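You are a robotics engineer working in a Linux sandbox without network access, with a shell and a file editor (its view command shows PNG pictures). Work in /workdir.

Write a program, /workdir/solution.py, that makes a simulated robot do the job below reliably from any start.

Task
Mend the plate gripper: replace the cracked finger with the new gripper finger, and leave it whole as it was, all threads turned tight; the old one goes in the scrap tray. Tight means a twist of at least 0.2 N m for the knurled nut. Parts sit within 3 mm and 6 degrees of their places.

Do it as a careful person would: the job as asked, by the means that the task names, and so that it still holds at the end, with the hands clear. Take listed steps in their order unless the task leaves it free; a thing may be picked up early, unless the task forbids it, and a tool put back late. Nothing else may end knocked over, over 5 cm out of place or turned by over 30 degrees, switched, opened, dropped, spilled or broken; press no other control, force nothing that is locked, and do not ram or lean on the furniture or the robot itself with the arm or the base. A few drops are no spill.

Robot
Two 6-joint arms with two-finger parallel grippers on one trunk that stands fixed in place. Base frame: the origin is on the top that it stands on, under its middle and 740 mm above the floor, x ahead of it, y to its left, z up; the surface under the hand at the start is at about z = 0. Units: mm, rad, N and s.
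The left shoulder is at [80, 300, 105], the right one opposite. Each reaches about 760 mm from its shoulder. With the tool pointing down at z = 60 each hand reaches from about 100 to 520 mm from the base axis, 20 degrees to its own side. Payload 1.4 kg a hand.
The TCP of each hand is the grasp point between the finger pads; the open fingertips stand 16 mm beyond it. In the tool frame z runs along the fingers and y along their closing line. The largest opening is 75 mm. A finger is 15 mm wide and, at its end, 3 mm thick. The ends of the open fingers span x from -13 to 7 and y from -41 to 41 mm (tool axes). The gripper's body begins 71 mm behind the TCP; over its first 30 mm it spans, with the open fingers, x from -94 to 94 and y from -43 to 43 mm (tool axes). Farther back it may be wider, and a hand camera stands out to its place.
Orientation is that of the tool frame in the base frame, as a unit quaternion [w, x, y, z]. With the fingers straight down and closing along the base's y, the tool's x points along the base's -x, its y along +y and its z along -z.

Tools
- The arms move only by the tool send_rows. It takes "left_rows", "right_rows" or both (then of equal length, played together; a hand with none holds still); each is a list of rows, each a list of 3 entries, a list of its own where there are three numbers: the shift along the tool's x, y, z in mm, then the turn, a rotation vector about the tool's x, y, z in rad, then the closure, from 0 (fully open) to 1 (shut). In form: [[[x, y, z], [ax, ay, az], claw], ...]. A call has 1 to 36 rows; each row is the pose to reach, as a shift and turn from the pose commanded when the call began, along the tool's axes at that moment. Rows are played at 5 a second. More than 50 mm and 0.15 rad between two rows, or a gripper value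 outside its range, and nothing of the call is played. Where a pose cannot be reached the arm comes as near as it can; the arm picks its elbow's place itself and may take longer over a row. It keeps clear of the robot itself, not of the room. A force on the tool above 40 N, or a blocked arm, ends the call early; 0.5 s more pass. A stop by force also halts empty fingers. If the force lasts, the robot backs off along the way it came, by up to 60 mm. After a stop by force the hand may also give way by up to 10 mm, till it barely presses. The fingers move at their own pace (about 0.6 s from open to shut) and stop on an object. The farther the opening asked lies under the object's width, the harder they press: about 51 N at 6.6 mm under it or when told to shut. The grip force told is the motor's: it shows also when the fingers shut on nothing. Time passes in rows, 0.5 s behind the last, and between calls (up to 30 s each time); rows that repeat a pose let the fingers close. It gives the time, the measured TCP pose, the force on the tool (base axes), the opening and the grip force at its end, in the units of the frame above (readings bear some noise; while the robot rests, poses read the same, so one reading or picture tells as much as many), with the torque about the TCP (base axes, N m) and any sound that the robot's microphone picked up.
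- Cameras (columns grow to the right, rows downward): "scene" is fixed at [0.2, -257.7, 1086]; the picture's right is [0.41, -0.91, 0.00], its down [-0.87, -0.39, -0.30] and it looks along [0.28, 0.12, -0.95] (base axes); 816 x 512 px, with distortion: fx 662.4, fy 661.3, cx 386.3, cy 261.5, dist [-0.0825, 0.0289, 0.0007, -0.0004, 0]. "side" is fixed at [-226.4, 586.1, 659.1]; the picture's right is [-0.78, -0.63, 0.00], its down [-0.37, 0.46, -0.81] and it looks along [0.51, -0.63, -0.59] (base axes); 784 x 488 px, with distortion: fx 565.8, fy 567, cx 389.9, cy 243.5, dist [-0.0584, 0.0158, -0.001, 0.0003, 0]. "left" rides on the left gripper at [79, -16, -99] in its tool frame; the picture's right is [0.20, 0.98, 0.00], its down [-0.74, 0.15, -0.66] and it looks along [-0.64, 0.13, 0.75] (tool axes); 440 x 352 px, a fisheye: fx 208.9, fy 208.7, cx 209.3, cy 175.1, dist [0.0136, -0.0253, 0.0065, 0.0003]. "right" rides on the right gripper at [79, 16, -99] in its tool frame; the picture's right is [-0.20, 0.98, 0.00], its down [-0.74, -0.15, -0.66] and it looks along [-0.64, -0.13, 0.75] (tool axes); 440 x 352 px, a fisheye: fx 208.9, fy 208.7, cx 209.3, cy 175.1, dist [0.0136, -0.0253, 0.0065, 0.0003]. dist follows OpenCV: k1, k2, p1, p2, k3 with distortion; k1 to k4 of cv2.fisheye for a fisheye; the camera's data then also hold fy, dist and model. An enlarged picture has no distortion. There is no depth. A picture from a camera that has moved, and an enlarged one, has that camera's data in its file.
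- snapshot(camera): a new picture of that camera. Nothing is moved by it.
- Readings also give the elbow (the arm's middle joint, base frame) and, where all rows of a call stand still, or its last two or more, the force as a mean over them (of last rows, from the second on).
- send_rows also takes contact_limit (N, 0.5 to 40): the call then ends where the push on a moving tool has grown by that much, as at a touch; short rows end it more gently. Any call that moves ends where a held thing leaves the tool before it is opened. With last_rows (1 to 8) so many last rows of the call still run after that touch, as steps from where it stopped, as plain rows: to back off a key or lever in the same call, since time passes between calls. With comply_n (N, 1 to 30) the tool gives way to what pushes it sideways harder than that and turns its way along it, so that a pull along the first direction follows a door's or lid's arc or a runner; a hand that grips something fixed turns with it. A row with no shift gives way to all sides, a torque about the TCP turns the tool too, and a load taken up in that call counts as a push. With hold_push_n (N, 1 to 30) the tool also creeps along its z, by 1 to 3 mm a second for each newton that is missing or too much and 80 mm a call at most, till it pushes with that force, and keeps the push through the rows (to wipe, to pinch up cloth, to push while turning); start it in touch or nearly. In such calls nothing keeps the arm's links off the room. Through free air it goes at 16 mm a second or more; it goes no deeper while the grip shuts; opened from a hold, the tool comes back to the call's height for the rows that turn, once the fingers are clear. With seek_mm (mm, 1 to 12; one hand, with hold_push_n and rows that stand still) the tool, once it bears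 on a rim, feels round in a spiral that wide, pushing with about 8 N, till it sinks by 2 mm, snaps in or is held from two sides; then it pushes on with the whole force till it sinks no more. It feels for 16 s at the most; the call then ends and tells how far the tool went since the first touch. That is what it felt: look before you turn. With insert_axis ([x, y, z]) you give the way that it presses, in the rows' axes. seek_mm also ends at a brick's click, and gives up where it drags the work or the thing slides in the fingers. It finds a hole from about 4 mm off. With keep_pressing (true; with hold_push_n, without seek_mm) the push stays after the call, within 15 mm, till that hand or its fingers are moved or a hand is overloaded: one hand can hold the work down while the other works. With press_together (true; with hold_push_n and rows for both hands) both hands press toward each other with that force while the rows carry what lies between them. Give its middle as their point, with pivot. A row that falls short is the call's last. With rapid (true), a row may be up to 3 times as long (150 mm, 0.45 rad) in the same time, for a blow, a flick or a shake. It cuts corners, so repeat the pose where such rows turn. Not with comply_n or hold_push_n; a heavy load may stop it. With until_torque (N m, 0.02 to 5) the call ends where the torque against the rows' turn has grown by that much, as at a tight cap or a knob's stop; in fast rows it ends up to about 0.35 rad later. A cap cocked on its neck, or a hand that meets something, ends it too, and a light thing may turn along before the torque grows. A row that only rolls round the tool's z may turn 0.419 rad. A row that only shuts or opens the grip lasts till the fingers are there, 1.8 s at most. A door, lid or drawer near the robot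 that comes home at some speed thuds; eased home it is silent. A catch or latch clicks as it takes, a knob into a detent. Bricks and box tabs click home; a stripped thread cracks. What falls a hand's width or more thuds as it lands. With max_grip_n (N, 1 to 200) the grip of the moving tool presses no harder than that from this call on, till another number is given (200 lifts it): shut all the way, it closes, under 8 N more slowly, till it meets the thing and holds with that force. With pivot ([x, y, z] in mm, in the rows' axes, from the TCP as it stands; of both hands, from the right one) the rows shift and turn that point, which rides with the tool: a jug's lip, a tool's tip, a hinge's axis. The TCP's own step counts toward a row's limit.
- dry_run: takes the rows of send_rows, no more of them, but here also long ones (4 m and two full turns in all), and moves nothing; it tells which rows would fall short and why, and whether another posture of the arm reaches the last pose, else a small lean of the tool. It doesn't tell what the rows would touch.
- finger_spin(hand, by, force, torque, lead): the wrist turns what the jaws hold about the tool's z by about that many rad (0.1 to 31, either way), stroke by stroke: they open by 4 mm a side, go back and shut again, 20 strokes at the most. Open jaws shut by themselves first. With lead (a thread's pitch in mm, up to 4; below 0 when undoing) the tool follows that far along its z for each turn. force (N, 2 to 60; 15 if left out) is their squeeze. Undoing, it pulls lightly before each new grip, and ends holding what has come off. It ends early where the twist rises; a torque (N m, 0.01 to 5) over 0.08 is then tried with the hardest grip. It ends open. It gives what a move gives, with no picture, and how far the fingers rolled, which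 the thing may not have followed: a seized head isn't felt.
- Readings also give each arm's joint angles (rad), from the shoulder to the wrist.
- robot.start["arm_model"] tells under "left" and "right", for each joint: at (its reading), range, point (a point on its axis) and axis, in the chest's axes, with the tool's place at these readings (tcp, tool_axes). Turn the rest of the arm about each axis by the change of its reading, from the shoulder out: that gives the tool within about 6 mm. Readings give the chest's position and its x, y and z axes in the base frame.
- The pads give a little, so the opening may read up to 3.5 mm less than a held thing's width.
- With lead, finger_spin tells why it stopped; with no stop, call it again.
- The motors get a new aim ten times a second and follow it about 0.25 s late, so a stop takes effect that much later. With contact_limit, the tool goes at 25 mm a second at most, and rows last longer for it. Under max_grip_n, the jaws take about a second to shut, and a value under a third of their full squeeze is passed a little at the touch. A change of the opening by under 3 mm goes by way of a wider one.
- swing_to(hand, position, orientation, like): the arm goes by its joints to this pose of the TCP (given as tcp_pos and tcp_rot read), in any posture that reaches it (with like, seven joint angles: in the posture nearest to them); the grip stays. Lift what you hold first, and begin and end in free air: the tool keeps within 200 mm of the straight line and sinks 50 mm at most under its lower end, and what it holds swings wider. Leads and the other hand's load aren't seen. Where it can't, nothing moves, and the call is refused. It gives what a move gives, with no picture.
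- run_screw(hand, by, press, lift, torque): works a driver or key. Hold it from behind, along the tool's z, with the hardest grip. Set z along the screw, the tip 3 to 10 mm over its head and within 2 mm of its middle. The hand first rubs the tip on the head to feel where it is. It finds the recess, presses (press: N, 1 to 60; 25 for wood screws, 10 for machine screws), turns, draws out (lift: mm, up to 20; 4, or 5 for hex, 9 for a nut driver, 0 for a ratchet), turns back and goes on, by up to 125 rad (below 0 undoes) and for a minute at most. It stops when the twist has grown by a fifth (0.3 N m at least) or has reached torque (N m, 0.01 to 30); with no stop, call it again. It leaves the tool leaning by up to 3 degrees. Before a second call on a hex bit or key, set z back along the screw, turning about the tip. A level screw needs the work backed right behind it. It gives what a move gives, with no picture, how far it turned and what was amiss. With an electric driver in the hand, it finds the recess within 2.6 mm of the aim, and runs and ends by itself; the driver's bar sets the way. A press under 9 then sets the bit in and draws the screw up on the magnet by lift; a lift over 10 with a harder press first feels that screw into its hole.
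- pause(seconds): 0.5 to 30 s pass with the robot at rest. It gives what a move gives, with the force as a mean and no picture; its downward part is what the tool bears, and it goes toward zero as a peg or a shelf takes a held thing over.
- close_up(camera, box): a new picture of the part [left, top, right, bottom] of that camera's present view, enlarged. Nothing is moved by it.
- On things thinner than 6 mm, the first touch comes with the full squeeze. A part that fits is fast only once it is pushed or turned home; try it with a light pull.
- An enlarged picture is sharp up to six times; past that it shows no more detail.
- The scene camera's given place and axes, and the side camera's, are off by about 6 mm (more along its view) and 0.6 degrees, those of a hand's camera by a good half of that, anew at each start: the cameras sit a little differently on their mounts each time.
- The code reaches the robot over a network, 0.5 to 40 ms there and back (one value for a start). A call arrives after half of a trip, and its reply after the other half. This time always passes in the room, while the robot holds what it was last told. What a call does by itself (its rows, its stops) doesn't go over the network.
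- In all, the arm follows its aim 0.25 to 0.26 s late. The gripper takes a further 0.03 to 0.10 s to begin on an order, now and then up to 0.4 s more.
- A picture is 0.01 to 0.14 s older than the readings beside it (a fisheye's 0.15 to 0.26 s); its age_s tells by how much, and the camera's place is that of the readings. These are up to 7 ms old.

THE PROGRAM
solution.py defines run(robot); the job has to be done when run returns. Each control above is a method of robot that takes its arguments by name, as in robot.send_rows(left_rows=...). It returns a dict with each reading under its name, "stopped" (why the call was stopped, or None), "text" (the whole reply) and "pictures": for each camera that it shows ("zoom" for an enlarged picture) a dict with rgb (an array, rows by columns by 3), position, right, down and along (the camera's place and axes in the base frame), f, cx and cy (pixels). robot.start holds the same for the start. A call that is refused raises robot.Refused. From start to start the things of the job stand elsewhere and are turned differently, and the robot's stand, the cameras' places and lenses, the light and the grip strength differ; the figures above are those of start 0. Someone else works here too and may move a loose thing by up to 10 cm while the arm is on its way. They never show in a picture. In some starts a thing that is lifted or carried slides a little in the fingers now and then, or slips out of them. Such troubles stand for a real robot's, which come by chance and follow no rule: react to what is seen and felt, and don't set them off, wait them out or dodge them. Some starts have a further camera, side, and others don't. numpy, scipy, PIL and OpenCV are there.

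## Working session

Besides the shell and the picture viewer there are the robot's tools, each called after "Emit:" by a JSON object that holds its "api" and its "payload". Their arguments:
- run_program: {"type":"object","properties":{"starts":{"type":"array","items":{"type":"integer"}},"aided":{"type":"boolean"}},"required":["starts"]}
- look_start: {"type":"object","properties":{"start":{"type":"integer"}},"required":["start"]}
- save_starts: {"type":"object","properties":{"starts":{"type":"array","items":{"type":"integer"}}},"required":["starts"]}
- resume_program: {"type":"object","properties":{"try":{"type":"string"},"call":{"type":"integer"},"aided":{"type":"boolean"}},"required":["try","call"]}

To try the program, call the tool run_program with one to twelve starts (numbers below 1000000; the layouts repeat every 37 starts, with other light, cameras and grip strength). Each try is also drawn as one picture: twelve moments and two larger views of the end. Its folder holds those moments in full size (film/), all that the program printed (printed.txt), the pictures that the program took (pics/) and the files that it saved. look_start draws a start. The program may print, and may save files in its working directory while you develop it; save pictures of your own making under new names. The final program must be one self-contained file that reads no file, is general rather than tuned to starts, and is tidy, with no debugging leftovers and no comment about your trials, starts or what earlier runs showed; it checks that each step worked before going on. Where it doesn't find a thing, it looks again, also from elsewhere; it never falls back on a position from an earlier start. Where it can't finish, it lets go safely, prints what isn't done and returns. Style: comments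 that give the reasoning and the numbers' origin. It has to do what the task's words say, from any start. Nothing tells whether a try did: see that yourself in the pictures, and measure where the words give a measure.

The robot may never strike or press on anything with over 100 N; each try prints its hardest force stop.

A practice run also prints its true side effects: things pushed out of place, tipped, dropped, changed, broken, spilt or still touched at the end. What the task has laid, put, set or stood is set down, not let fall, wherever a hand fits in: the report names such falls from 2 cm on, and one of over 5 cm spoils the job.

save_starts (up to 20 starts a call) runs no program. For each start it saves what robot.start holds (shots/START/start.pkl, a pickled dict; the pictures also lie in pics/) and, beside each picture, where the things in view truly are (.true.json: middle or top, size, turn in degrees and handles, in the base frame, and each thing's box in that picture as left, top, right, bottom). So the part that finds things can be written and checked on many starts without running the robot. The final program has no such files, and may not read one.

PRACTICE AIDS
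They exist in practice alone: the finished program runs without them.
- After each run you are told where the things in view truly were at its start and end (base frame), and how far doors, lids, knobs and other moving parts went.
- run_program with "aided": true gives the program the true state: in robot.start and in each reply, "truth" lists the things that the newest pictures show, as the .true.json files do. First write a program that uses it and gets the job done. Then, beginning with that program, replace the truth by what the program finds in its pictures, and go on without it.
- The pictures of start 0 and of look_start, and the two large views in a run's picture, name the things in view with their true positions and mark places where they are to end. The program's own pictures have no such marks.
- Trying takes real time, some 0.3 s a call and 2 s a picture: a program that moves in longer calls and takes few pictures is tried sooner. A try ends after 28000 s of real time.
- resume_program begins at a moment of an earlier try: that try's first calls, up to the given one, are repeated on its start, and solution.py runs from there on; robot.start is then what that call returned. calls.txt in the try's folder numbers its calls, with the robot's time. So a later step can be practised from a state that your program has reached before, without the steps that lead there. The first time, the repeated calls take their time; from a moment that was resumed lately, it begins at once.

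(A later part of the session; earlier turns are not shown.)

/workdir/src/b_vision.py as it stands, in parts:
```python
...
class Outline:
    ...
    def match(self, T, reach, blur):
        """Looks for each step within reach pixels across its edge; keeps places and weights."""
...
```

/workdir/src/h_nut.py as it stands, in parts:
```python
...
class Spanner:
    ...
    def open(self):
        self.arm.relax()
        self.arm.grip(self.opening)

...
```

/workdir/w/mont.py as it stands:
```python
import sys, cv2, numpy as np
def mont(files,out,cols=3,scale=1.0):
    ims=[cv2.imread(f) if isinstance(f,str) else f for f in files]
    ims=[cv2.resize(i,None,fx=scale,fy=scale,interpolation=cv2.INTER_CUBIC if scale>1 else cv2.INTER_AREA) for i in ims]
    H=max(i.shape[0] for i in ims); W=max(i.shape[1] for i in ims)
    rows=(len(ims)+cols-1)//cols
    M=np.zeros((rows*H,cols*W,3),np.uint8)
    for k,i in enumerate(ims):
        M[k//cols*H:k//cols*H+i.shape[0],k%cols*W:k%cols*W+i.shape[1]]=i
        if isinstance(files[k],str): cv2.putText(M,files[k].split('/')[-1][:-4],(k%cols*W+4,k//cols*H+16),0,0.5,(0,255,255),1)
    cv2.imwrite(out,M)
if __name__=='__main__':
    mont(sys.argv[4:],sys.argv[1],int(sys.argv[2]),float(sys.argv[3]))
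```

Emit:
{"api": "run_program", "payload": {"starts": [2,28,4,21], "aided": true}}

```text
start 2: the program ran to its end; ended at 573 s after 307 calls; force stops 0; side effects: none; picture: runs/035_start2/film.png
truly, at the start (base frame, mm): gripper finger middle [257.0, 108.0, 42.0], turned 90.0 degrees; finger clamp middle [307.0, 108.0, 52.0], turned -90.0 degrees; gripper finger middle [241.0, -104.0, 23.0], turned -102.0 degrees; finger clamp middle [307.0, -8.0, 52.0], turned -90.0 degrees; knurled nut middle [318.0, 108.0, 65.0], turned -90.0 degrees; knurled nut middle [318.0, -8.0, 65.0], turned -90.0 degrees; cracked finger middle [257.0, -8.0, 42.0], turned -90.0 degrees; scrap top [298.0, 275.0, 4.0], turned -107.0 degrees; scrap tray middle [298.0, 275.0, 15.0], turned -107.0 degrees; leaflet middle [595.0, -216.0, 133.0], turned -96.0 degrees; spares rest middle [242.0, -104.0, 9.0], turned -102.0 degrees
truly, at the end (base frame, mm): gripper finger middle [257.0, 108.0, 42.0], turned 90.0 degrees; finger clamp middle [307.0, 108.0, 52.0], turned -90.0 degrees; gripper finger middle [253.0, -53.0, 8.0], turned -89.0 degrees; finger clamp middle [393.0, -152.0, 5.0], turned -61.0 degrees; knurled nut middle [318.0, 108.0, 65.0], turned -90.0 degrees; knurled nut middle [371.0, -94.0, 9.0], turned 87.0 degrees; cracked finger middle [293.0, 272.0, 10.0], turned -107.0 degrees; scrap top [295.0, 268.0, 4.0], turned -107.0 degrees; scrap tray middle [295.0, 268.0, 15.0], turned -107.0 degrees; spares rest middle [242.0, -108.0, 9.0], turned -98.0 degrees
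GAVE UP no hand gets at the new finger

start 28: the program ran to its end; ended at 912 s after 499 calls; force stops 0; side effects: none; picture: runs/035_start28/film.png
truly, at the start (base frame, mm): gripper finger middle [157.0, 158.0, 42.0], turned 90.0 degrees; finger clamp middle [207.0, 158.0, 52.0], turned -90.0 degrees; gripper finger middle [167.0, -82.0, 23.0], turned -120.0 degrees; finger clamp middle [207.0, 42.0, 52.0], turned -90.0 degrees; knurled nut middle [218.0, 158.0, 65.0], turned -90.0 degrees; knurled nut middle [218.0, 42.0, 65.0], turned -90.0 degrees; cracked finger middle [157.0, 42.0, 42.0], turned -90.0 degrees; scrap top [262.0, 303.0, 4.0], turned -94.0 degrees; scrap tray middle [262.0, 303.0, 15.0], turned -94.0 degrees; leaflet middle [453.0, -179.0, 133.0], turned -100.0 degrees; spares rest middle [169.0, -83.0, 9.0], turned -120.0 degrees
truly, at the end (base frame, mm): gripper finger middle [157.0, 158.0, 42.0], turned 90.0 degrees; finger clamp middle [207.0, 158.0, 52.0], turned -90.0 degrees; gripper finger middle [268.0, -426.0, 6.0], turned 49.0 degrees; finger clamp middle [441.0, 207.0, 5.0], turned -90.0 degrees; knurled nut middle [218.0, 158.0, 65.0], turned -90.0 degrees; knurled nut middle [268.0, -20.0, 9.0], turned -146.0 degrees; cracked finger middle [258.0, 300.0, 10.0], turned -94.0 degrees; scrap top [261.0, 296.0, 4.0], turned -94.0 degrees; scrap tray middle [261.0, 296.0, 15.0], turned -94.0 degrees
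IndexError: list index out of range

start 4: the program ran to its end; ended at 808 s after 480 calls; force stops 0; side effects: none; picture: runs/035_start4/film.png
truly, at the start (base frame, mm): gripper finger middle [257.0, 8.0, 42.0], turned 90.0 degrees; finger clamp middle [307.0, 8.0, 52.0], turned -90.0 degrees; gripper finger middle [196.0, -202.0, 23.0], turned -117.0 degrees; finger clamp middle [307.0, -108.0, 52.0], turned -90.0 degrees; knurled nut middle [318.0, 8.0, 65.0], turned -90.0 degrees; knurled nut middle [318.0, -108.0, 65.0], turned -90.0 degrees; cracked finger middle [257.0, -108.0, 42.0], turned -90.0 degrees; scrap top [217.0, 131.0, 4.0], turned -81.0 degrees; leaflet middle [555.0, -344.0, 133.0], turned -78.0 degrees; spares rest middle [197.0, -203.0, 9.0], turned -117.0 degrees; scrap tray middle [217.0, 131.0, 15.0], turned -81.0 degrees
truly, at the end (base frame, mm): gripper finger middle [257.0, 8.0, 42.0], turned 90.0 degrees; finger clamp middle [307.0, 8.0, 52.0], turned -90.0 degrees; gripper finger middle [188.0, -207.0, 11.0], turned -179.0 degrees; finger clamp middle [310.0, -259.0, 5.0], turned -30.0 degrees; knurled nut middle [318.0, 8.0, 65.0], turned -90.0 degrees; knurled nut middle [350.0, -199.0, 9.0], turned -58.0 degrees; cracked finger middle [217.0, 125.0, 10.0], turned -82.0 degrees; scrap top [219.0, 125.0, 4.0], turned -81.0 degrees; spares rest middle [197.0, -202.0, 9.0], turned -117.0 degrees; scrap tray middle [219.0, 125.0, 15.0], turned -81.0 degrees
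GAVE UP no hand gets at the new finger

start 21: the program ran to its end; ended at 1701 s after 807 calls; force stops 0; side effects: none; picture: runs/035_start21/film.png
truly, at the start (base frame, mm): gripper finger middle [157.0, -42.0, 42.0], turned 90.0 degrees; finger clamp middle [207.0, -42.0, 52.0], turned -90.0 degrees; gripper finger middle [312.0, -261.0, 23.0], turned -103.0 degrees; finger clamp middle [207.0, -158.0, 52.0], turned -90.0 degrees; knurled nut middle [218.0, -42.0, 65.0], turned -90.0 degrees; knurled nut middle [218.0, -158.0, 65.0], turned -90.0 degrees; cracked finger middle [157.0, -158.0, 42.0], turned -90.0 degrees; scrap top [191.0, 141.0, 4.0], turned -60.0 degrees; leaflet middle [529.0, -362.0, 133.0], turned -92.0 degrees; spares rest middle [314.0, -261.0, 9.0], turned -103.0 degrees; scrap tray middle [191.0, 141.0, 15.0], turned -60.0 degrees
truly, at the end (base frame, mm): gripper finger middle [157.0, -42.0, 42.0], turned 90.0 degrees; finger clamp middle [207.0, -42.0, 52.0], turned -90.0 degrees; gripper finger middle [277.0, -315.0, 6.0], turned -91.0 degrees; finger clamp middle [245.0, -342.0, 5.0], turned -94.0 degrees; knurled nut middle [218.0, -42.0, 65.0], turned -90.0 degrees; knurled nut middle [264.0, 46.0, 9.0], turned -20.0 degrees; cracked finger middle [192.0, 134.0, 10.0], turned -60.0 degrees; scrap top [194.0, 134.0, 4.0], turned -59.0 degrees; spares rest middle [314.0, -261.0, 9.0], turned -103.0 degrees; scrap tray middle [194.0, 134.0, 15.0], turned -59.0 degrees; leaflet middle [529.0, -362.0, 133.0], turned -92.0 degrees
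DEV TIME CAP
```

```bash
cd /workdir; cat > w/dr.py <<'EOF'
import sys,re,glob
for d in sys.argv[1:]:
  for d in sorted(glob.glob('/workdir/runs/'+d+('*' if 'start' not in d else ''))):
    print('=====',d.split('/')[-1]); on=False; last=None
    for l in open(d+'/trace.txt'):
        l=l.rstrip().replace('array','').replace('np.','').replace('float64','')
        on=on or l.startswith('DROP')
        if not on or re.match(r'\s+fit|> (review|put_on|insert|pick|lay)',l): continue
        l=re.sub(r'\s+',' ',l); l=re.sub(r'\. ?([,\]])',r'\1',l).replace('new finger','').replace('[ ','[')
        if l!=last: print(l[:170])
        last=l
EOF
python3 w/dr.py 035
```

```text
===== 035_start2
DROP from [247. -112. 89] roll 18 t 368.5
!! Lost [''] in put_on send t 371.2
 find_part  : (True, (([243, -65, 9]), ([-13, 1, -0])), ([240.0, -55.0, 6.0], -91.0, 0))
 plan  0.00: ('right', 'final', ([322, -15, 37]), 1, 'grip', ([-57.5, -2, 16.2, 0, 3.1, 0]))
!! Lost [''] in put_on send t 430.6
 [232] ('send_rows', 431.7, ['stopped in row 3 (right hand): the held thing left the tool; the commanded pose is now the measured one'])
 find_part  : (True, (([257, -61, 9]), ([16, -0, 2])), ([254.0, -53.0, 8.0], -89.0, 15))
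 plan  0.00: ('right', 'final', ([322, -15, 37]), 1, 'grip', ([-57.5, -2, 16.2, 0, 3.1, 0]))
!! Lost [''] in pick grasp t 480.3
 find_part  : (True, (([258, -62, 9]), ([17, -0, 2])), ([254.0, -54.0, 8.0], -88.0, 15))
 plan  0.00: ('right', 'final', ([322, -15, 37]), 1, 'grip', ([-57.5, -2, 16.2, 0, 3.1, 0]))
!! Lost [''] in pick grasp t 525.9
 find_part  : (True, (([258, -60, 8]), ([17, -1, 2])), ([253.0, -53.0, 8.0], -89.0, 15))
!! Trouble ['no hand gets at the '] in plan plan t 533.5
GAVE UP no hand gets at the 
t 533.5
calls 307 cpu 201
===== 035_start21
DROP from [300. -245. 111] roll -24 t 318.8
!! Lost [''] in put_on send t 321.5
 find_part  : (True, (([281, -391, 8]), ([2, 1, -4])), ([283.0, -387.0, 6.0], -94.0, 0))
 plan  0.00: ('right', 'final', ([216, -164, 37]), 0, 'grip', ([-57.5, -2, 16.2, 0, 3.1, 0]))
DROP from [274. -310. 99] roll 40 t 409.8
!! Lost [''] in put_on send t 412.5
 find_part clamp : (True, (([324, -316, 18]), ([-2, -16, 179])), ([245.0, -342.0, 5.0], -94.0, 0))
 find_part  : (True, (([273, -315, 20]), ([5, -13, 4])), ([277.0, -315.0, 6.0], -91.0, 0))
 plan  0.00: ('right', 'final', ([216, -164, 37]), 0, 'grip', ([-57.5, -2, 8.4, 0, 3.1, 0]))
!! Lost [''] in pick expect t 457.3
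 find_part  : (True, (([272, -311, 36]), ([4, -19, 6])), ([277.0, -315.0, 6.0], -91.0, 0))
 plan  0.00: ('right', 'final', ([216, -164, 37]), 0, 'grip', ([-57.5, -2, 8.4, 0, 3.1, 0]))
!! Lost [''] in pick expect t 498.7
 find_part  : (True, (([108, -111, 53]), ([-68, 73, -65])), ([157.0, -42.0, 42.0], 90.0, 180))
> tip_over  t=508.8
 plan  10.00: ('right', 'final', ([238, -397, 7]), 180, 'grip', ([-57.5, -5, 5.4, -1.6, 0, 0]))
!! Lost [''] in pick grasp t 624.4
 find_part  : (True, (([108, -111, 53]), ([-67, 73, -65])), ([157.0, -42.0, 42.0], 90.0, 180))
> tip_over  t=637.0
 plan  10.00: ('right', 'final', ([238, -397, 7]), 180, 'grip', ([-57.5, -5, 5.4, -1.6, 0, 0]))
!! Lost [''] in pick grasp t 686.9
 find_part  : (True, (([108, -111, 53]), ([-68, 73, -65])), ([157.0, -42.0, 42.0], 90.0, 180))
> tip_over  t=699.5
 plan  10.00: ('right', 'final', ([238, -397, 7]), 180, 'grip', ([-57.5, -5, 5.4, -1.6, 0, 0]))
!! Lost [''] in pick grasp t 750.5
 find_part  : (True, (([108, -111, 54]), ([-67, 73, -65])), ([157.0, -42.0, 42.0], 90.0, 180))
> tip_over  t=763.1
 plan  10.00: ('right', 'final', ([238, -397, 7]), 180, 'grip', ([-57.5, -5, 5.4, -1.6, 0, 0]))
!! Lost [''] in pick grasp t 815.8
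 find_part  : (True, (([108, -111, 53]), ([-68, 73, -65])), ([157.0, -42.0, 42.0], 90.0, 180))
> tip_over  t=828.3
 plan  10.00: ('right', 'final', ([238, -397, 7]), 180, 'grip', ([-57.5, -5, 5.4, -1.6, 0, 0]))
!! Lost [''] in pick grasp t 869.3
 find_part  : (True, (([108, -111, 53]), ([-68, 73, -65])), ([157.0, -42.0, 42.0], 90.0, 180))
> tip_over  t=881.8
 plan  10.00: ('right', 'final', ([238, -397, 7]), 180, 'grip', ([-57.5, -5, 5.4, -1.6, 0, 0]))
!! Lost [''] in pick grasp t 929.5
 find_part  : (True, (([108, -111, 53]), ([-68, 73, -65])), ([157.0, -42.0, 42.0], 90.0, 180))
> tip_over  t=942.0
 plan  10.00: ('right', 'final', ([238, -397, 7]), 180, 'grip', ([-57.5, -5, 5.4, -1.6, 0, 0]))
!! Lost [''] in pick grasp t 987.8
 find_part  : (True, (([108, -111, 53]), ([-67, 72, -66])), ([157.0, -42.0, 42.0], 90.0, 180))
> tip_over  t=1000.6
 plan  10.00: ('right', 'final', ([238, -397, 7]), -180, 'grip', ([-57.5, -5, 5.4, -1.6, 0, 0]))
!! Lost [''] in pick grasp t 1046.5
 find_part  : (True, (([108, -111, 53]), ([-68, 73, -65])), ([157.0, -42.0, 42.0], 90.0, 180))
> tip_over  t=1059.3
 plan  10.00: ('right', 'final', ([238, -397, 7]), 180, 'grip', ([-57.5, -5, 5.4, -1.6, 0, 0]))
!! Lost [''] in pick grasp t 1109.3
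 find_part  : (True, (([108, -111, 53]), ([-68, 73, -65])), ([157.0, -42.0, 42.0], 90.0, 180))
> tip_over  t=1121.7
 plan  10.00: ('right', 'final', ([238, -397, 7]), 180, 'grip', ([-57.5, -5, 5.4, -1.6, 0, 0]))
!! Lost [''] in pick grasp t 1169.7
 find_part  : (True, (([108, -111, 54]), ([-68, 73, -65])), ([157.0, -42.0, 42.0], 90.0, 180))
> tip_over  t=1182.3
 plan  10.00: ('right', 'final', ([238, -397, 7]), 180, 'grip', ([-57.5, -5, 5.4, -1.6, 0, 0]))
!! Lost [''] in pick grasp t 1230.7
 find_part  : (True, (([108, -111, 53]), ([-67, 73, -65])), ([157.0, -42.0, 42.0], 90.0, 180))
> tip_over  t=1243.3
 plan  10.00: ('right', 'final', ([238, -397, 7]), 180, 'grip', ([-57.5, -5, 5.4, -1.6, 0, 0]))
!! Lost [''] in pick grasp t 1295.8
 find_part  : (True, (([108, -111, 54]), ([-68, 73, -65])), ([157.0, -42.0, 42.0], 90.0, 180))
> tip_over  t=1308.4
 plan  10.00: ('right', 'final', ([238, -397, 7]), 180, 'grip', ([-57.5, -5, 5.4, -1.6, 0, 0]))
!! Lost [''] in pick grasp t 1359.8
 find_part  : (True, (([108, -111, 53]), ([-67, 73, -65])), ([157.0, -42.0, 42.0], 90.0, 180))
> tip_over  t=1372.4
 plan  10.00: ('right', 'final', ([238, -397, 7]), 180, 'grip', ([-57.5, -5, 5.4, -1.6, 0, 0]))
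!! Lost [''] in pick grasp t 1417.2
 find_part  : (True, (([108, -111, 53]), ([-68, 73, -65])), ([157.0, -42.0, 42.0], 90.0, 180))
> tip_over  t=1429.6
 plan  10.00: ('right', 'final', ([238, -397, 7]), 180, 'grip', ([-57.5, -5, 5.4, -1.6, 0, 0]))
!! Lost [''] in pick grasp t 1482.8
 find_part  : (True, (([108, -111, 53]), ([-68, 73, -65])), ([157.0, -42.0, 42.0], 90.0, 180))
> tip_over  t=1495.5
 plan  10.00: ('right', 'final', ([238, -397, 7]), 180, 'grip', ([-57.5, -5, 5.4, -1.6, 0, 0]))
!! Lost [''] in pick grasp t 1551.1
 find_part  : (True, (([108, -111, 54]), ([-68, 73, -65])), ([157.0, -42.0, 42.0], 90.0, 180))
> tip_over  t=1563.7
 plan  10.00: ('right', 'final', ([238, -397, 7]), 180, 'grip', ([-57.5, -5, 5.4, -1.6, 0, 0]))
!! Lost [''] in pick grasp t 1608.4
 find_part  : (True, (([108, -111, 53]), ([-67, 73, -65])), ([157.0, -42.0, 42.0], 90.0, 180))
> tip_over  t=1620.9
 plan  10.00: ('right', 'final', ([238, -397, 7]), 180, 'grip', ([-57.5, -5, 5.4, -1.6, 0, 0]))
!! Lost [''] in pick grasp t 1666.1
 find_part  : (True, (([108, -111, 53]), ([-68, 73, -65])), ([157.0, -42.0, 42.0], 90.0, 180))
> tip_over  t=1678.6
 plan  10.00: ('right', 'final', ([238, -397, 7]), 180, 'grip', ([-57.5, -5, 5.4, -1.6, 0, 0]))
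DEV TIME CAP
t 1701.1
calls 807 cpu 726
===== 035_start28
DROP from [181. -48. 107] roll -37 t 345.0
!! Lost [''] in put_on send t 347.6
 find_part  : (True, (([170, -66, 25]), ([-9, 4, -27])), ([159.0, -64.0, 23.0], -118.0, 0))
 plan  0.00: ('left', 'final', ([229, 41, 37]), 0, 'grip', ([-57.5, -2, 8.4, 0, 3.1, 0]))
DROP from [175. -62. 59] roll -16 t 409.3
!! Lost [''] in put_on send t 412.0
 find_part  : (True, (([172, -84, 22]), ([-10, 3, -17])), ([161.0, -82.0, 23.0], -107.0, 0))
 plan  0.00: ('left', 'final', ([229, 41, 37]), 0, 'grip', ([-57.5, -2, 8.4, 0, 3.1, 0]))
DROP from [177. -83. 65] roll -22 t 475.2
!! Lost [''] in put_on send t 477.9
 find_part  : (True, (([178, -60, 19]), ([-8, 10, -1])), ([166.0, -57.0, 18.0], -93.0, 10))
 plan  0.00: ('left', 'final', ([229, 41, 37]), 0, 'grip', ([-57.5, -2, 8.4, 0, 3.1, 0]))
DROP from [177. -57. 49] roll -42 t 539.4
!! Lost [''] in put_on send t 542.1
 find_part  : (True, (([179, -73, 15]), ([11, 9, 13])), ([167.0, -73.0, 17.0], -77.0, 9))
 plan  0.00: ('right', 'final', ([229, 41, 37]), 0, 'grip', ([-57.5, -2, 16.2, 0, 3.1, 0]))
!! Lost [''] in put_on send t 601.1
 [325] ('send_rows', 602.0, ['stopped in row 3 (right hand): the held thing left the tool; the commanded pose is now the measured one'])
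 find_part  : (True, (([188, -68, 19]), ([-13, 7, 15])), ([177.0, -65.0, 16.0], -77.0, 10))
 plan  0.00: ('left', 'final', ([229, 41, 37]), 0, 'grip', ([-57.5, -2, 16.2, 0, 3.1, 0]))
DROP from [212. -64. 86] roll -17 t 666.1
!! Lost [''] in put_on send t 668.7
 find_part knurled nut : (True, (([279, -22, 7]), ([8, 10, 131])), ([268.0, -20.0, 9.0], -146.0, 0))
 find_part  : (True, (([218, -80, 18]), ([126, 11, 3])), ([207.0, -79.0, 17.0], 103.0, 130))
> tip_over  t=677.7
 plan  10.00: ('right', 'relay', ([317, -80, 12]), 69, 'grip', ([-70, 6.7, -1, -0, 1.4, -2.8]))
!! Lost [] in tip_over bring t 732.7
> tip_over  t=745.4
 plan  10.00: ('right', 'final', ([320, -467, 7]), 9, 'grip', ([-70.4, 9.4, 5.1, -0, -2.2, 2.2]))
!! Lost [''] in lay expect t 762.7
 find_part  : (True, (([269, -486, 5]), ([3, -0, 3])), ([255.0, -486.0, 6.0], -87.0, 0))
 plan  0.00: ('right', 'final', ([229, 41, 37]), 0, 'grip', ([-57.5, -2, 16.2, 0, 3.1, 0]))
DROP from [263. -296. 109] roll -34 t 812.5
 [439] ('send_rows', 813.8, ['heard: thud'])
!! Lost [''] in put_on send t 815.1
 find_part  : (True, (([266, -285, 11]), ([-105, -15, 11])), ([252.0, -282.0, 11.0], 16.0, 90))
> tip_over  t=821.2
 plan  10.00: ('right', 'final', ([322, -465, 7]), -44, 'grip', ([-57.5, -12.8, 5.4, 0, 2.2, 2.2]))
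 plan  0.00: ('right', 'final', ([229, 41, 37]), 0, 'grip', ([-57.5, -2, 16.2, 0, 3.1, 0]))
!! Lost [''] in pick send t 894.3
 [487] ('send_rows', 895.0, ['stopped in row 1 (right hand): the held thing left the tool; the commanded pose is now the measured one'])
 find_part  : (True, (([282, -425, 9]), ([-158, 59, -5])), ([268.0, -426.0, 6.0], 49.0, 180))
> turn_over  t=899.3
urn self.right(part)
 ~~~~~~~~~~^^^^^^
 File "solution.py", line 1469, in right
 self.turn_over(part) if upside_down and part is not self.nut else self.tip_over(part)
 ~~~~~~~~~~~~~~^^^^^^
 File "solution.py", line 1883, in g
 try: r=f(self,*a,**k)
 ~^^^^^^^^^^^^^
 File "solution.py", line 1450, in turn_over
 arm, goal = self.bring(part, list(places), FLOAT)
 ~~~~~~~~~~^^^^^^^^^^^^^^^^^^^^^^^^^^^
 File "solution.py", line 1408, in bring
 arm, grip, goal, final = self.plan(part, goals, float_by)
 ~~~~~~~~~^^^^^^^^^^^^^^^^^^^^^^^
 File "solution.py", line 1883, in g
 try: r=f(self,*a,**k)
 ~^^^^^^^^^^^^^
 File "solution.py", line 1175, in plan
 between = (part.centre() + apply(goals[0], part.shape.middle)) / 2
 ~~~~~^^^
IndexError: list index out of range

t 899.3
calls 499 cpu 359
===== 035_start4
DROP from [202. -204. 114] roll 19 t 311.8
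!! Lost [''] in put_on send t 314.6
 find_part  : (True, (([204, -195, 26]), ([10, -0, -20])), ([197.0, -198.0, 23.0], -109.0, 0))
 plan  0.00: ('right', 'final', ([325, -108, 37]), 0, 'grip', ([-57.5, -2, 8.4, 0, 3.1, 0]))
DROP from [216. -184. 98] roll -21 t 366.6
!! Lost [''] in put_on send t 369.5
 find_part  : (True, (([216, -194, 16]), ([8, -14, -65])), ([209.0, -195.0, 17.0], -156.0, 11))
 plan  0.00: ('right', 'final', ([325, -108, 37]), 0, 'grip', ([-57.5, -2, 16.2, 0, 3.1, 0]))
DROP from [208. -199. 74] roll -15 t 423.9
!! Lost [''] in put_on send t 426.6
 find_part  : (True, (([193, -206, 13]), ([-12, 13, -88])), ([188.0, -207.0, 11.0], -179.0, 0))
 plan  0.00: ('right', 'final', ([325, -108, 37]), 0, 'grip', ([-57.5, -5.1, 15.7, 0, 3.1, 0.5]))
 [260] ('send_rows', 467.4, ["right hand out of reach, approached as far as the arm can: row 4 (row 4: the arm would meet the robot's body; short by 5.0 mm and 0.105 rad)
 [264] ('send_rows', 470.8, ["right hand out of reach, approached as far as the arm can: row 2 (row 2: the arm would meet the robot's body; short by 4.0 mm and 0.07 rad)"
 [268] ('send_rows', 474.2, ["right hand out of reach, approached as far as the arm can: row 2 (row 2: the arm would meet the robot's body; short by 5.0 mm and 0.087 rad)
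 [270] ('send_rows', 476.4, ["right hand out of reach, approached as far as the arm can: row 4 (row 4: the arm would meet the robot's body; short by 9.0 mm and 0.052 rad)
 REFUSED swing_to it found no way there; nothing moved
!! Lost [''] in pick grasp t 476.4
 [272] ('send_rows', 477.3, ["right hand out of reach, approached as far as the arm can: row 2 (row 2: the arm would meet the robot's body; short by 5.0 mm and 0.0 rad)"]
 REFUSED swing_to it found no way there; nothing moved
 find_part  : (True, (([193, -206, 12]), ([-12, 13, -88])), ([188.0, -207.0, 11.0], -179.0, 0))
 plan  0.00: ('right', 'final', ([325, -108, 37]), 0, 'grip', ([-57.5, -5, 15.7, 0, 3.1, 0.4]))
 [289] ('send_rows', 517.3, ["right hand out of reach, approached as far as the arm can: row 5 (row 5: the arm would meet the robot's body; short by 7.0 mm and 0.087 rad)
 [293] ('send_rows', 520.4, ["right hand out of reach, approached as far as the arm can: row 1 (row 1: the arm would meet the robot's body; short by 14.0 mm and 0.052 rad
 [297] ('send_rows', 523.5, ["right hand out of reach, approached as far as the arm can: row 1 (row 1: the arm would meet the robot's body; short by 14.0 mm and 0.052 rad
 [299] ('send_rows', 525.3, ["right hand out of reach, approached as far as the arm can: row 2 (row 2: the arm would meet the robot's body; short by 6.0 mm and 0.017 rad)
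 REFUSED swing_to it found no way there; nothing moved
!! Lost [''] in pick grasp t 525.3
 find_part  : (True, (([193, -206, 12]), ([-12, 13, -88])), ([188.0, -207.0, 11.0], -179.0, 0))
 plan  0.00: ('right', 'final', ([325, -108, 37]), 0, 'grip', ([-57.5, -5, 15.7, 0, 3.1, 0.4]))
 [317] ('send_rows', 566.1, ["right hand out of reach, approached as far as the arm can: row 5 (row 5: the arm would meet the robot's body; short by 17.0 mm and 0.035 rad
 REFUSED swing_to it found no way there; nothing moved
 [321] ('send_rows', 568.5, ["right hand out of reach, approached as far as the arm can: row 1 (row 1: the arm would meet the robot's body; short by 10.0 mm and 0.035 rad
 REFUSED swing_to it found no way there; nothing moved
 [325] ('send_rows', 570.9, ["right hand out of reach, approached as far as the arm can: row 1 (row 1: the arm would meet the robot's body; short by 10.0 mm and 0.035 rad
 REFUSED swing_to it found no way there; nothing moved
 [327] ('send_rows', 572.1, ["right hand out of reach, approached as far as the arm can: row 3 (row 3: the arm would meet the robot's body; short by 10.0 mm and 0.052 rad
!! Lost [''] in pick grasp t 572.9
 [329] ('send_rows', 574.0, ["right hand out of reach, approached as far as the arm can: row 3 (row 3: the arm would meet the robot's body; short by 4.0 mm and 0.0 rad)"]
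 REFUSED swing_to it found no way there; nothing moved
 find_part  : (True, (([193, -206, 12]), ([-12, 13, -88])), ([188.0, -207.0, 11.0], -179.0, 0))
 plan  0.00: ('right', 'final', ([325, -108, 37]), 0, 'grip', ([-57.5, -5, 15.7, 0, 3.1, 0.4]))
 [346] ('send_rows', 612.0, ["right hand out of reach, approached as far as the arm can: row 4 (row 4: the arm would meet the robot's body; short by 3.0 mm and 0.052 rad)
 [350] ('send_rows', 615.4, ["right hand out of reach, approached as far as the arm can: row 2 (row 2: the arm would meet the robot's body; short by 7.0 mm and 0.035 rad)
 [354] ('send_rows', 618.7, ["right hand out of reach, approached as far as the arm can: row 2 (row 2: the arm would meet the robot's body; short by 7.0 mm and 0.035 rad)
 [356] ('send_rows', 620.9, ["right hand out of reach, approached as far as the arm can: row 4 (row 4: the arm would meet the robot's body; short by 10.0 mm and 0.035 rad
!! Lost [''] in pick grasp t 621.6
 [358] ('send_rows', 622.6, ["right hand out of reach, approached as far as the arm can: row 2 (row 2: the arm would meet the robot's body; short by 10.0 mm and 0.0 rad)"
 find_part  : (True, (([193, -206, 12]), ([-12, 13, -88])), ([188.0, -207.0, 11.0], -179.0, 0))
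 plan  0.00: ('right', 'final', ([325, -108, 37]), 0, 'grip', ([-57.5, -5, 15.7, 0, 3.1, 0.4]))
 [375] ('send_rows', 661.5, ["right hand out of reach, approached as far as the arm can: row 4 (row 4: the arm would meet the robot's body; short by 3.0 mm and 0.07 rad)"
 REFUSED swing_to it found no way there; nothing moved
 [379] ('send_rows', 664.2, ["right hand out of reach, approached as far as the arm can: row 3 (row 3: the arm would meet the robot's body; short by 6.0 mm and 0.105 rad)
 REFUSED swing_to it found no way there; nothing moved
 [383] ('send_rows', 666.6, ["right hand out of reach, approached as far as the arm can: row 1 (row 1: the arm would meet the robot's body; short by 8.0 mm and 0.035 rad)
 REFUSED swing_to it found no way there; nothing moved
 [385] ('send_rows', 667.6, ["right hand out of reach, approached as far as the arm can: row 2 (row 2: the arm would meet the robot's body; short by 5.0 mm and 0.035 rad)
 REFUSED swing_to it found no way there; nothing moved
!! Lost [''] in pick grasp t 667.6
 [387] ('send_rows', 668.8, ["right hand out of reach, approached as far as the arm can: row 3 (row 3: the arm would meet the robot's body; short by 10.0 mm and 0.0 rad)"
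 find_part  : (True, (([193, -206, 12]), ([-12, 13, -88])), ([188.0, -207.0, 11.0], -179.0, 0))
 plan  0.00: ('right', 'final', ([325, -108, 37]), 0, 'grip', ([-57.5, -5, 15.7, 0, 3.1, 0.4]))
 [404] ('send_rows', 708.2, ["right hand out of reach, approached as far as the arm can: row 4 (row 4: the arm would meet the robot's body; short by 3.0 mm and 0.07 rad)"
 REFUSED swing_to it found no way there; nothing moved
 [408] ('send_rows', 710.7, ["right hand out of reach, approached as far as the arm can: row 2 (row 2: the arm would meet the robot's body; short by 3.0 mm and 0.052 rad)
 REFUSED swing_to it found no way there; nothing moved
 [412] ('send_rows', 713.0, ["right hand out of reach, approached as far as the arm can: row 1 (row 1: the arm would meet the robot's body; short by 9.0 mm and 0.035 rad)
 [414] ('send_rows', 715.1, ["right hand out of reach, approached as far as the arm can: row 3 (row 3: the arm would meet the robot's body; short by 7.0 mm and 0.035 rad)
!! Lost [''] in pick grasp t 715.9
 [416] ('send_rows', 716.8, ["right hand out of reach, approached as far as the arm can: row 2 (row 2: the arm would meet the robot's body; short by 7.0 mm and 0.0 rad)"]
 [418] ('send_rows', 719.1, ["right hand out of reach, approached as far as the arm can: row 2 (row 2: the arm would meet the robot's body; short by 24.0 mm and 0.0 rad)"
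 REFUSED swing_to it found no way there; nothing moved
!! Lost [] in review travel t 719.1
 find_part  : (True, (([193, -206, 12]), ([-12, 13, -88])), ([188.0, -207.0, 11.0], -179.0, 0))
 plan  0.00: ('right', 'final', ([325, -108, 37]), 0, 'grip', ([-57.5, -5, 15.7, 0, 3.1, 0.4]))
 [436] ('send_rows', 759.1, ["right hand out of reach, approached as far as the arm can: row 5 (row 5: the arm would meet the robot's body; short by 11.0 mm and 0.017 rad
 [440] ('send_rows', 762.2, ["right hand out of reach, approached as far as the arm can: row 1 (row 1: the arm would meet the robot's body; short by 5.0 mm and 0.017 rad)
 [444] ('send_rows', 765.3, ["right hand out of reach, approached as far as the arm can: row 1 (row 1: the arm would meet the robot's body; short by 4.0 mm and 0.017 rad)
 [446] ('send_rows', 767.0, ["right hand out of reach, approached as far as the arm can: row 2 (row 2: the arm would meet the robot's body; short by 9.0 mm and 0.035 rad)
!! Lost [''] in pick grasp t 767.7
 find_part  : (True, (([196, -207, 9]), ([10, -9, -88])), ([188.0, -207.0, 11.0], -179.0, 0))
!! Trouble ['no hand gets at the '] in plan plan t 774.6
GAVE UP no hand gets at the 
t 774.6
calls 480 cpu 331
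```

```bash
cd /workdir; grep -n "DROP" -A40 runs/035_start21/trace.txt | sed -n '/409.8/,/pick/p' | cut -c1-150 | head -70; grep -l "left the tool" runs/0[0-3][0-9]_*/trace.txt runs/0[0-2]*/printed.txt 2>/dev/null
```

```text
97:DROP from [ 274. -310.   99.] roll 40 t 409.8
98-!! Lost ['new finger'] in put_on send t 412.5
99-> review  t=412.5
100-   fit061 [217] confirm leaflet 1.00/122 d [ 0.4 -0.7 -2. ] [-0.1  0.2 -0.1]
101-   fit062 [218] confirm scrap tray 0.87/364 d [-0.1  0.3 -0.2] [0.5 0.1 0. ]
102-   fit063 [219] confirm spares rest 0.79/118 d [ 0.1 -0.1 -0.6] [-0.   0.1 -0. ]
103-   fit064 [220] confirm knurled nut 0.87/52 d [0.  0.  0.1] [0.1 0.  0.2]
104-   fit065 [221] confirm clamp 0.13/22 d [-10.3  12.3   0. ] [-0.   0.  -0.8]
105-   fit066 [223] hunt clamp 0.13/22 d [0. 0. 0.] [0. 0. 0.]
106-   fit067 [224] hunt clamp 0.47/64 d [0. 0. 0.] [0. 0. 0.]
107-   fit068 [225] confirm clamp 0.92/110 d [-21.9   1.2  -0.4] [ -0.9   2.3 177.9]
108-   fit069 [226] confirm clamp 0.78/110 d [-0.1 -0.2 -0.2] [-1.8  0.6 -0.2]
109-  find_part clamp : (True, (array([ 324., -316.,   18.]), array([ -2., -16., 179.])), ([245.0, -342.0, 5.0], -94.0, 0))
110-   fit070 [227] confirm cracked finger 0.89/155 d [-0.1 -0.1 -0.3] [-0.2  0.  -0. ]
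111-   fit071 [229] hunt new finger 0.87/220 d [0. 0. 0.] [0. 0. 0.]
112-   fit072 [230] confirm new finger 0.50/119 d [0. 0. 0.] [0. 0. 0.]
113-   fit073 [231] confirm new finger 0.90/229 d [0. 0. 0.] [0. 0. 0.]
114-  find_part new finger : (True, (array([ 273., -315.,   20.]), array([  5., -13.,   4.])), ([277.0, -315.0, 6.0], -91.0, 0))
115-> put_on new finger t=420.4
116-  plan new finger  0.00: ('right', 'final', array([ 216., -164.,   37.]), 0, 'grip', array([-57.5,  -2. ,   8.4,   0. ,   3.1,   0. ]))
117-> pick right new finger  t=420.4
runs/034_start28/trace.txt
runs/034_start3/trace.txt
runs/034_start6/trace.txt
runs/035_start2/trace.txt
runs/035_start28/trace.txt
runs/015_start0/printed.txt
runs/027_start0/printed.txt
```

```bash
cd /workdir/runs; python3 ../w/mont.py /tmp/m.png 3 0.8 035_start21/fit065.jpg 035_start21/fit068.jpg 035_start21/fit071.jpg 035_start21/fit073.jpg $(ls 035_start2/fit0*.jpg | tail -1) $(ls 035_start4/fit*.jpg | tail -1); grep -h -B3 "Lost" 034_start*/trace.txt | grep -v "^   fit" | cut -c1-140 | head -60
```

```text
> insert left new finger  t=372.4
   [208] ('send_rows', 375.8, ['stopped in row 10 (left hand): the held thing left the tool; the commanded pose is now the measured one'])
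!! Lost new finger in insert send t 376.6
--
   [112] ('send_rows', 227.9, ['stopped in row 18 (left hand): the held thing left the tool; the commanded pose is now the measured one'])
    swing to -0.81: yaw -1.06 h 5.9 dz 3.8 M 0.10 w 0.2
!! Lost None in undo_nut check_grip t 232.7
--
   [136] ('send_rows', 272.0, ['stopped in row 10 (left hand): the held thing left the tool; the commanded pose is now the measured one'])
    swing to -0.81: yaw -2.42 h 6.2 dz 0.7 M 0.09 w 0.0
!! Lost None in undo_nut check_grip t 276.6
--
   [160] ('send_rows', 316.1, ['stopped in row 18 (left hand): the held thing left the tool; the commanded pose is now the measured one'])
    swing to -0.81: yaw -1.18 h 6.2 dz 5.4 M 0.05 w 0.0
!! Lost None in undo_nut check_grip t 320.7
--
   [246] ('send_rows', 445.6, ['stopped in row 9 (left hand): the held thing left the tool; the commanded pose is now the measured one'])
!! Lost cracked finger in scrap send t 446.4
--
  plan new finger  0.00: ('right', 'final', array([ 313., -108.,   37.]), 0, 'grip', array([-57.5,  -2. ,  16.2,   0. ,   3.1,   0. ]))
> pick right new finger  t=403.2
!! Lost new finger in pick send t 417.7
```

View /tmp/m.png

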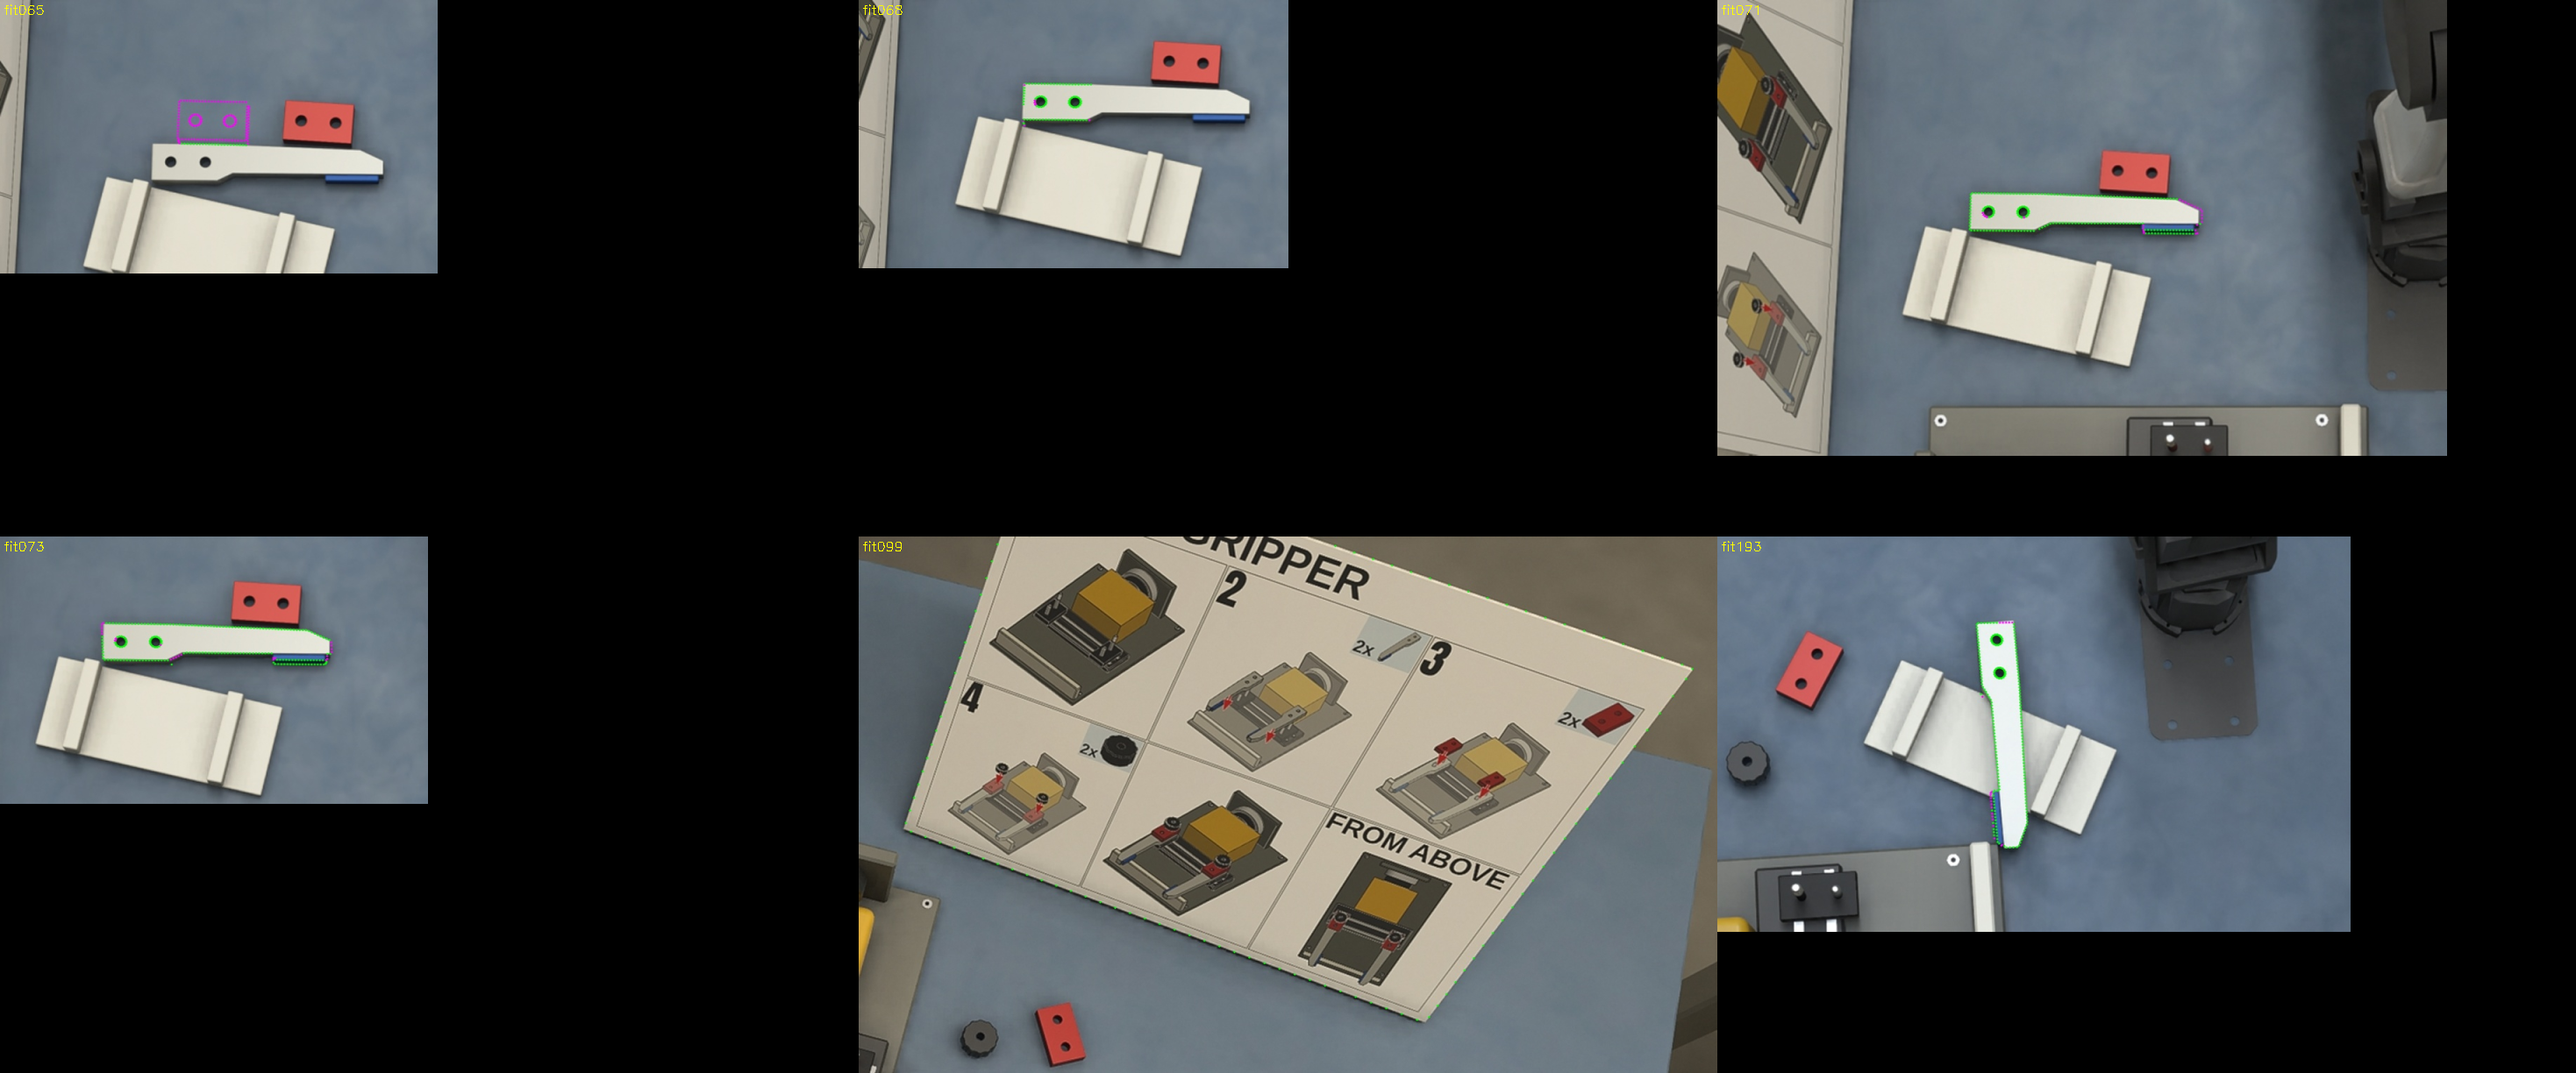

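```bash
cd /workdir; cat w/calls.py; grep -n -B14 "left the tool" runs/035_start28/trace.txt | tail -16 | cut -c1-150; python3 w/calls.py 035_start28 right 472 488 "gripper finger" | cut -c1-200
```

```text
import pickle,numpy as np,sys
from scipy.spatial.transform import Rotation
np.set_printoptions(precision=1,suppress=True,linewidth=200)
run,side,a,b=sys.argv[1:5]; name=sys.argv[5] if len(sys.argv)>5 else 'knurled nut'
L=pickle.load(open(f'/workdir/runs/{run}/log.pkl','rb'))
for i in range(int(a),int(b)+1):
    n,k,r=L[i]
    if not isinstance(r,dict) or side+'_tcp_pos' not in r: continue
    p=np.array(r[side+'_tcp_pos']); R=Rotation.from_quat(np.roll(r[side+'_tcp_rot'],-1)).as_matrix()
    ts=[t for t in r.get('truth',[]) if t['name']==name]; t=min(ts,key=lambda t:np.linalg.norm(np.array(t['centre'])-p)) if ts else {}
    print(i,n[:4],len(k.get(side+'_rows',[])),p,'q6 %.2f'%r[side+'_joint angles'][6],'F',np.round(r[side+'_contact_force']),'M %.2f'%(np.array(r[side+'_torque'])@R[:,2]),'w',r[side+'_gripper_width'],'|',t.get('centre'),t.get('yaw'),t.get('tilt') or '',(r.get('stopped') or '')[11:17],(r.get('stopped') or '').split(': ')[-1][4:14])
--
285-   fit186 [455] measure new finger 0.59/84 d [ 2.7 -3.2 -0.5] [ -5.1  -2.9 -10.8]
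286-   fit187 [465] measure new finger 0.76/64 d [-0.5 -2.4  0.6] [-0.7 -0.6 -2.2]
287-   fit188 [465] measure new finger 0.93/85 d [-1.  -7.4  0.1] [-5.1 -0.6 -6.2]
288-> lay right new finger   t=861.3
289-   fit189 [468] measure new finger 0.87/13 d [-0.1  0.3  0.3] [ 0.  -0.1  0.3]
290-   fit190 [474] measure new finger 0.51/125 d [4.1 5.2 0.8] [-0.4 -0.7  4.7]
291-   fit191 [474] measure new finger 0.50/122 d [3.3 3.8 1.7] [-1.4 -1.1  4.3]
292-> put_on new finger t=876.6
293-  plan new finger  0.00: ('right', 'final', array([229.,  41.,  37.]), 0, 'grip', array([-57.5,  -2. ,  16.2,   0. ,   3.1,   0. ]))
294-> pick right new finger  t=876.6
295-   fit192 [478] measure new finger 0.45/97 d [ 4.7 -0.7  1.4] [-0.1 -1.  -0. ]
296-   fit193 [478] measure new finger 0.48/103 d [ 1.9 -0.   4. ] [-0.1 -0.3  2.7]
297-!! Lost ['new finger'] in pick send t 894.3
298-> review  t=894.3
299:   [487] ('send_rows', 895.0, ['stopped in row 1 (right hand): the held thing left the tool; the commanded pose is now the measured one'])
472 send 5 [ 250.3 -451.8   32.4] q6 -0.72 F [-0.  8.  1.] M -0.00 w 46.0 | [270.0, -421.0, 6.0] 51.0 180  
473 paus 0 [ 249.9 -451.6   32. ] q6 -0.72 F [-1.  8.  2.] M 0.04 w 46.0 | [270.0, -421.0, 6.0] 51.0 180  
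475 send 3 [ 249.5 -451.8   31.4] q6 -0.72 F [-1.  6.  0.] M -0.00 w 36.1 | [270.0, -421.0, 6.0] 51.0 180  
476 send 17 [ 269.6 -425.1   44.1] q6 0.15 F [ 4. -4.  1.] M -0.08 w 36.1 | [270.0, -421.0, 6.0] 51.0 180  
477 paus 0 [ 269.6 -425.    44.1] q6 0.15 F [ 4. -4.  1.] M -0.07 w 36.1 | [270.0, -421.0, 6.0] 51.0 180  
479 send 3 [ 273.2 -427.1   37.9] q6 0.16 F [-2. -1.  2.] M -0.11 w 36.1 | [270.0, -421.0, 6.0] 51.0 180  
480 send 5 [ 271.6 -425.2   15.6] q6 0.15 F [ 1. -1.  4.] M 0.09 w 36.1 | [270.0, -421.0, 6.0] 51.0 180  
481 send 3 [ 271.5 -425.9   15.6] q6 0.16 F [ 0. -2.  4.] M -0.00 w 36.1 | [270.0, -421.0, 6.0] 51.0 180  
482 send 3 [ 271.7 -425.4   15.6] q6 0.15 F [ 1. -1.  6.] M 0.09 w 36.2 | [270.0, -421.0, 6.0] 51.0 180  
483 send 3 [ 271.3 -426.    15.3] q6 0.15 F [ 3. -3.  7.] M -0.00 w 36.1 | [270.0, -421.0, 6.0] 51.0 180  
484 send 3 [ 271.6 -425.3   15.3] q6 0.15 F [ 1. -2.  7.] M 0.05 w 36.2 | [270.0, -421.0, 6.0] 51.0 180  
485 send 3 [ 270.3 -426.8   15.4] q6 0.15 F [ 3. -4.  8.] M 0.05 w 17.4 | [266.0, -425.0, 6.0] 48.0 180  
486 send 6 [ 271.4 -428.8   33.2] q6 0.15 F [-1. -1. -4.] M 0.07 w 0.0 | [268.0, -426.0, 6.0] 49.0 180  
487 send 6 [ 271.5 -428.8   32.9] q6 0.15 F [ 0. -0. -0.] M 0.01 w 0.0 | [268.0, -426.0, 6.0] 49.0 180 row 1  held thing
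488 swin 0 [ 271.5 -428.8   32.8] q6 0.15 F [ 0. -0. -1.] M -0.03 w 0.0 | [268.0, -426.0, 6.0] 49.0 180  
```

```bash
cd /workdir; sed -n '262,291p' runs/035_start28/trace.txt | cut -c1-150; cd runs/035_start28; python3 ../../w/mont.py /tmp/m.png 4 0.7 fit18[3-9].jpg fit190.jpg
```

```text
> pick right new finger  t=771.1
   fit173 [429] measure new finger 0.74/158 d [ 0.6 -5.5  2.7] [-0.6 -1.   0.6]
   fit174 [429] measure new finger 0.90/224 d [-0.4 -5.9  4.1] [-5.1  0.2  0.3]
   fit175 [436] measure new finger 0.93/113 d [0.2 0.8 0.5] [-0.1  0.2  0.6]
DROP from [ 263. -296.  109.] roll -34 t 812.5
   [439] ('send_rows', 813.8, ['heard: thud'])
!! Lost ['new finger'] in put_on send t 815.1
> review  t=815.1
   fit176 [442] confirm leaflet 1.00/117 d [ 0.   0.1 -0.5] [0.1 0.1 0. ]
   fit177 [443] confirm scrap tray 0.76/286 d [-0.3 -0.7  1.3] [-0.1  0.   0. ]
   fit178 [444] confirm spares rest 0.80/132 d [-0.  0.  0.] [-0. -0. -0.]
   fit179 [445] confirm knurled nut 0.94/73 d [ 0. -0. -0.] [-0.  -0.1 -0.3]
   fit180 [446] confirm clamp 0.89/157 d [-0.1 -0.   0.1] [-0. -0.  0.]
   fit181 [447] confirm cracked finger 0.98/325 d [ 1.   1.8 -3.5] [ 0.4 -0.2 -0.1]
   fit182 [449] hunt new finger 0.91/157 d [0. 0. 0.] [0. 0. 0.]
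   fit183 [450] confirm new finger 1.00/162 d [0. 0. 0.] [0. 0. 0.]
   fit184 [451] confirm new finger 1.00/160 d [0. 0. 0.] [0. 0. 0.]
  find_part new finger : (True, (array([ 266., -285.,   11.]), array([-105.,  -15.,   11.])), ([252.0, -282.0, 11.0], 16.0, 90))
> put_on new finger t=821.2
> tip_over new finger t=821.2
  plan new finger  10.00: ('right', 'final', array([ 322., -465.,    7.]), -44, 'grip', array([-57.5, -12.8,   5.4,   0. ,   2.2,   2.2]))
> pick right new finger  t=821.2
   fit185 [455] measure new finger 0.58/82 d [ 3.7  0.5 -0.4] [ 0.  -1.5 -0.6]
   fit186 [455] measure new finger 0.59/84 d [ 2.7 -3.2 -0.5] [ -5.1  -2.9 -10.8]
   fit187 [465] measure new finger 0.76/64 d [-0.5 -2.4  0.6] [-0.7 -0.6 -2.2]
   fit188 [465] measure new finger 0.93/85 d [-1.  -7.4  0.1] [-5.1 -0.6 -6.2]
> lay right new finger   t=861.3
   fit189 [468] measure new finger 0.87/13 d [-0.1  0.3  0.3] [ 0.  -0.1  0.3]
   fit190 [474] measure new finger 0.51/125 d [4.1 5.2 0.8] [-0.4 -0.7  4.7]
   fit191 [474] measure new finger 0.50/122 d [3.3 3.8 1.7] [-1.4 -1.1  4.3]
```

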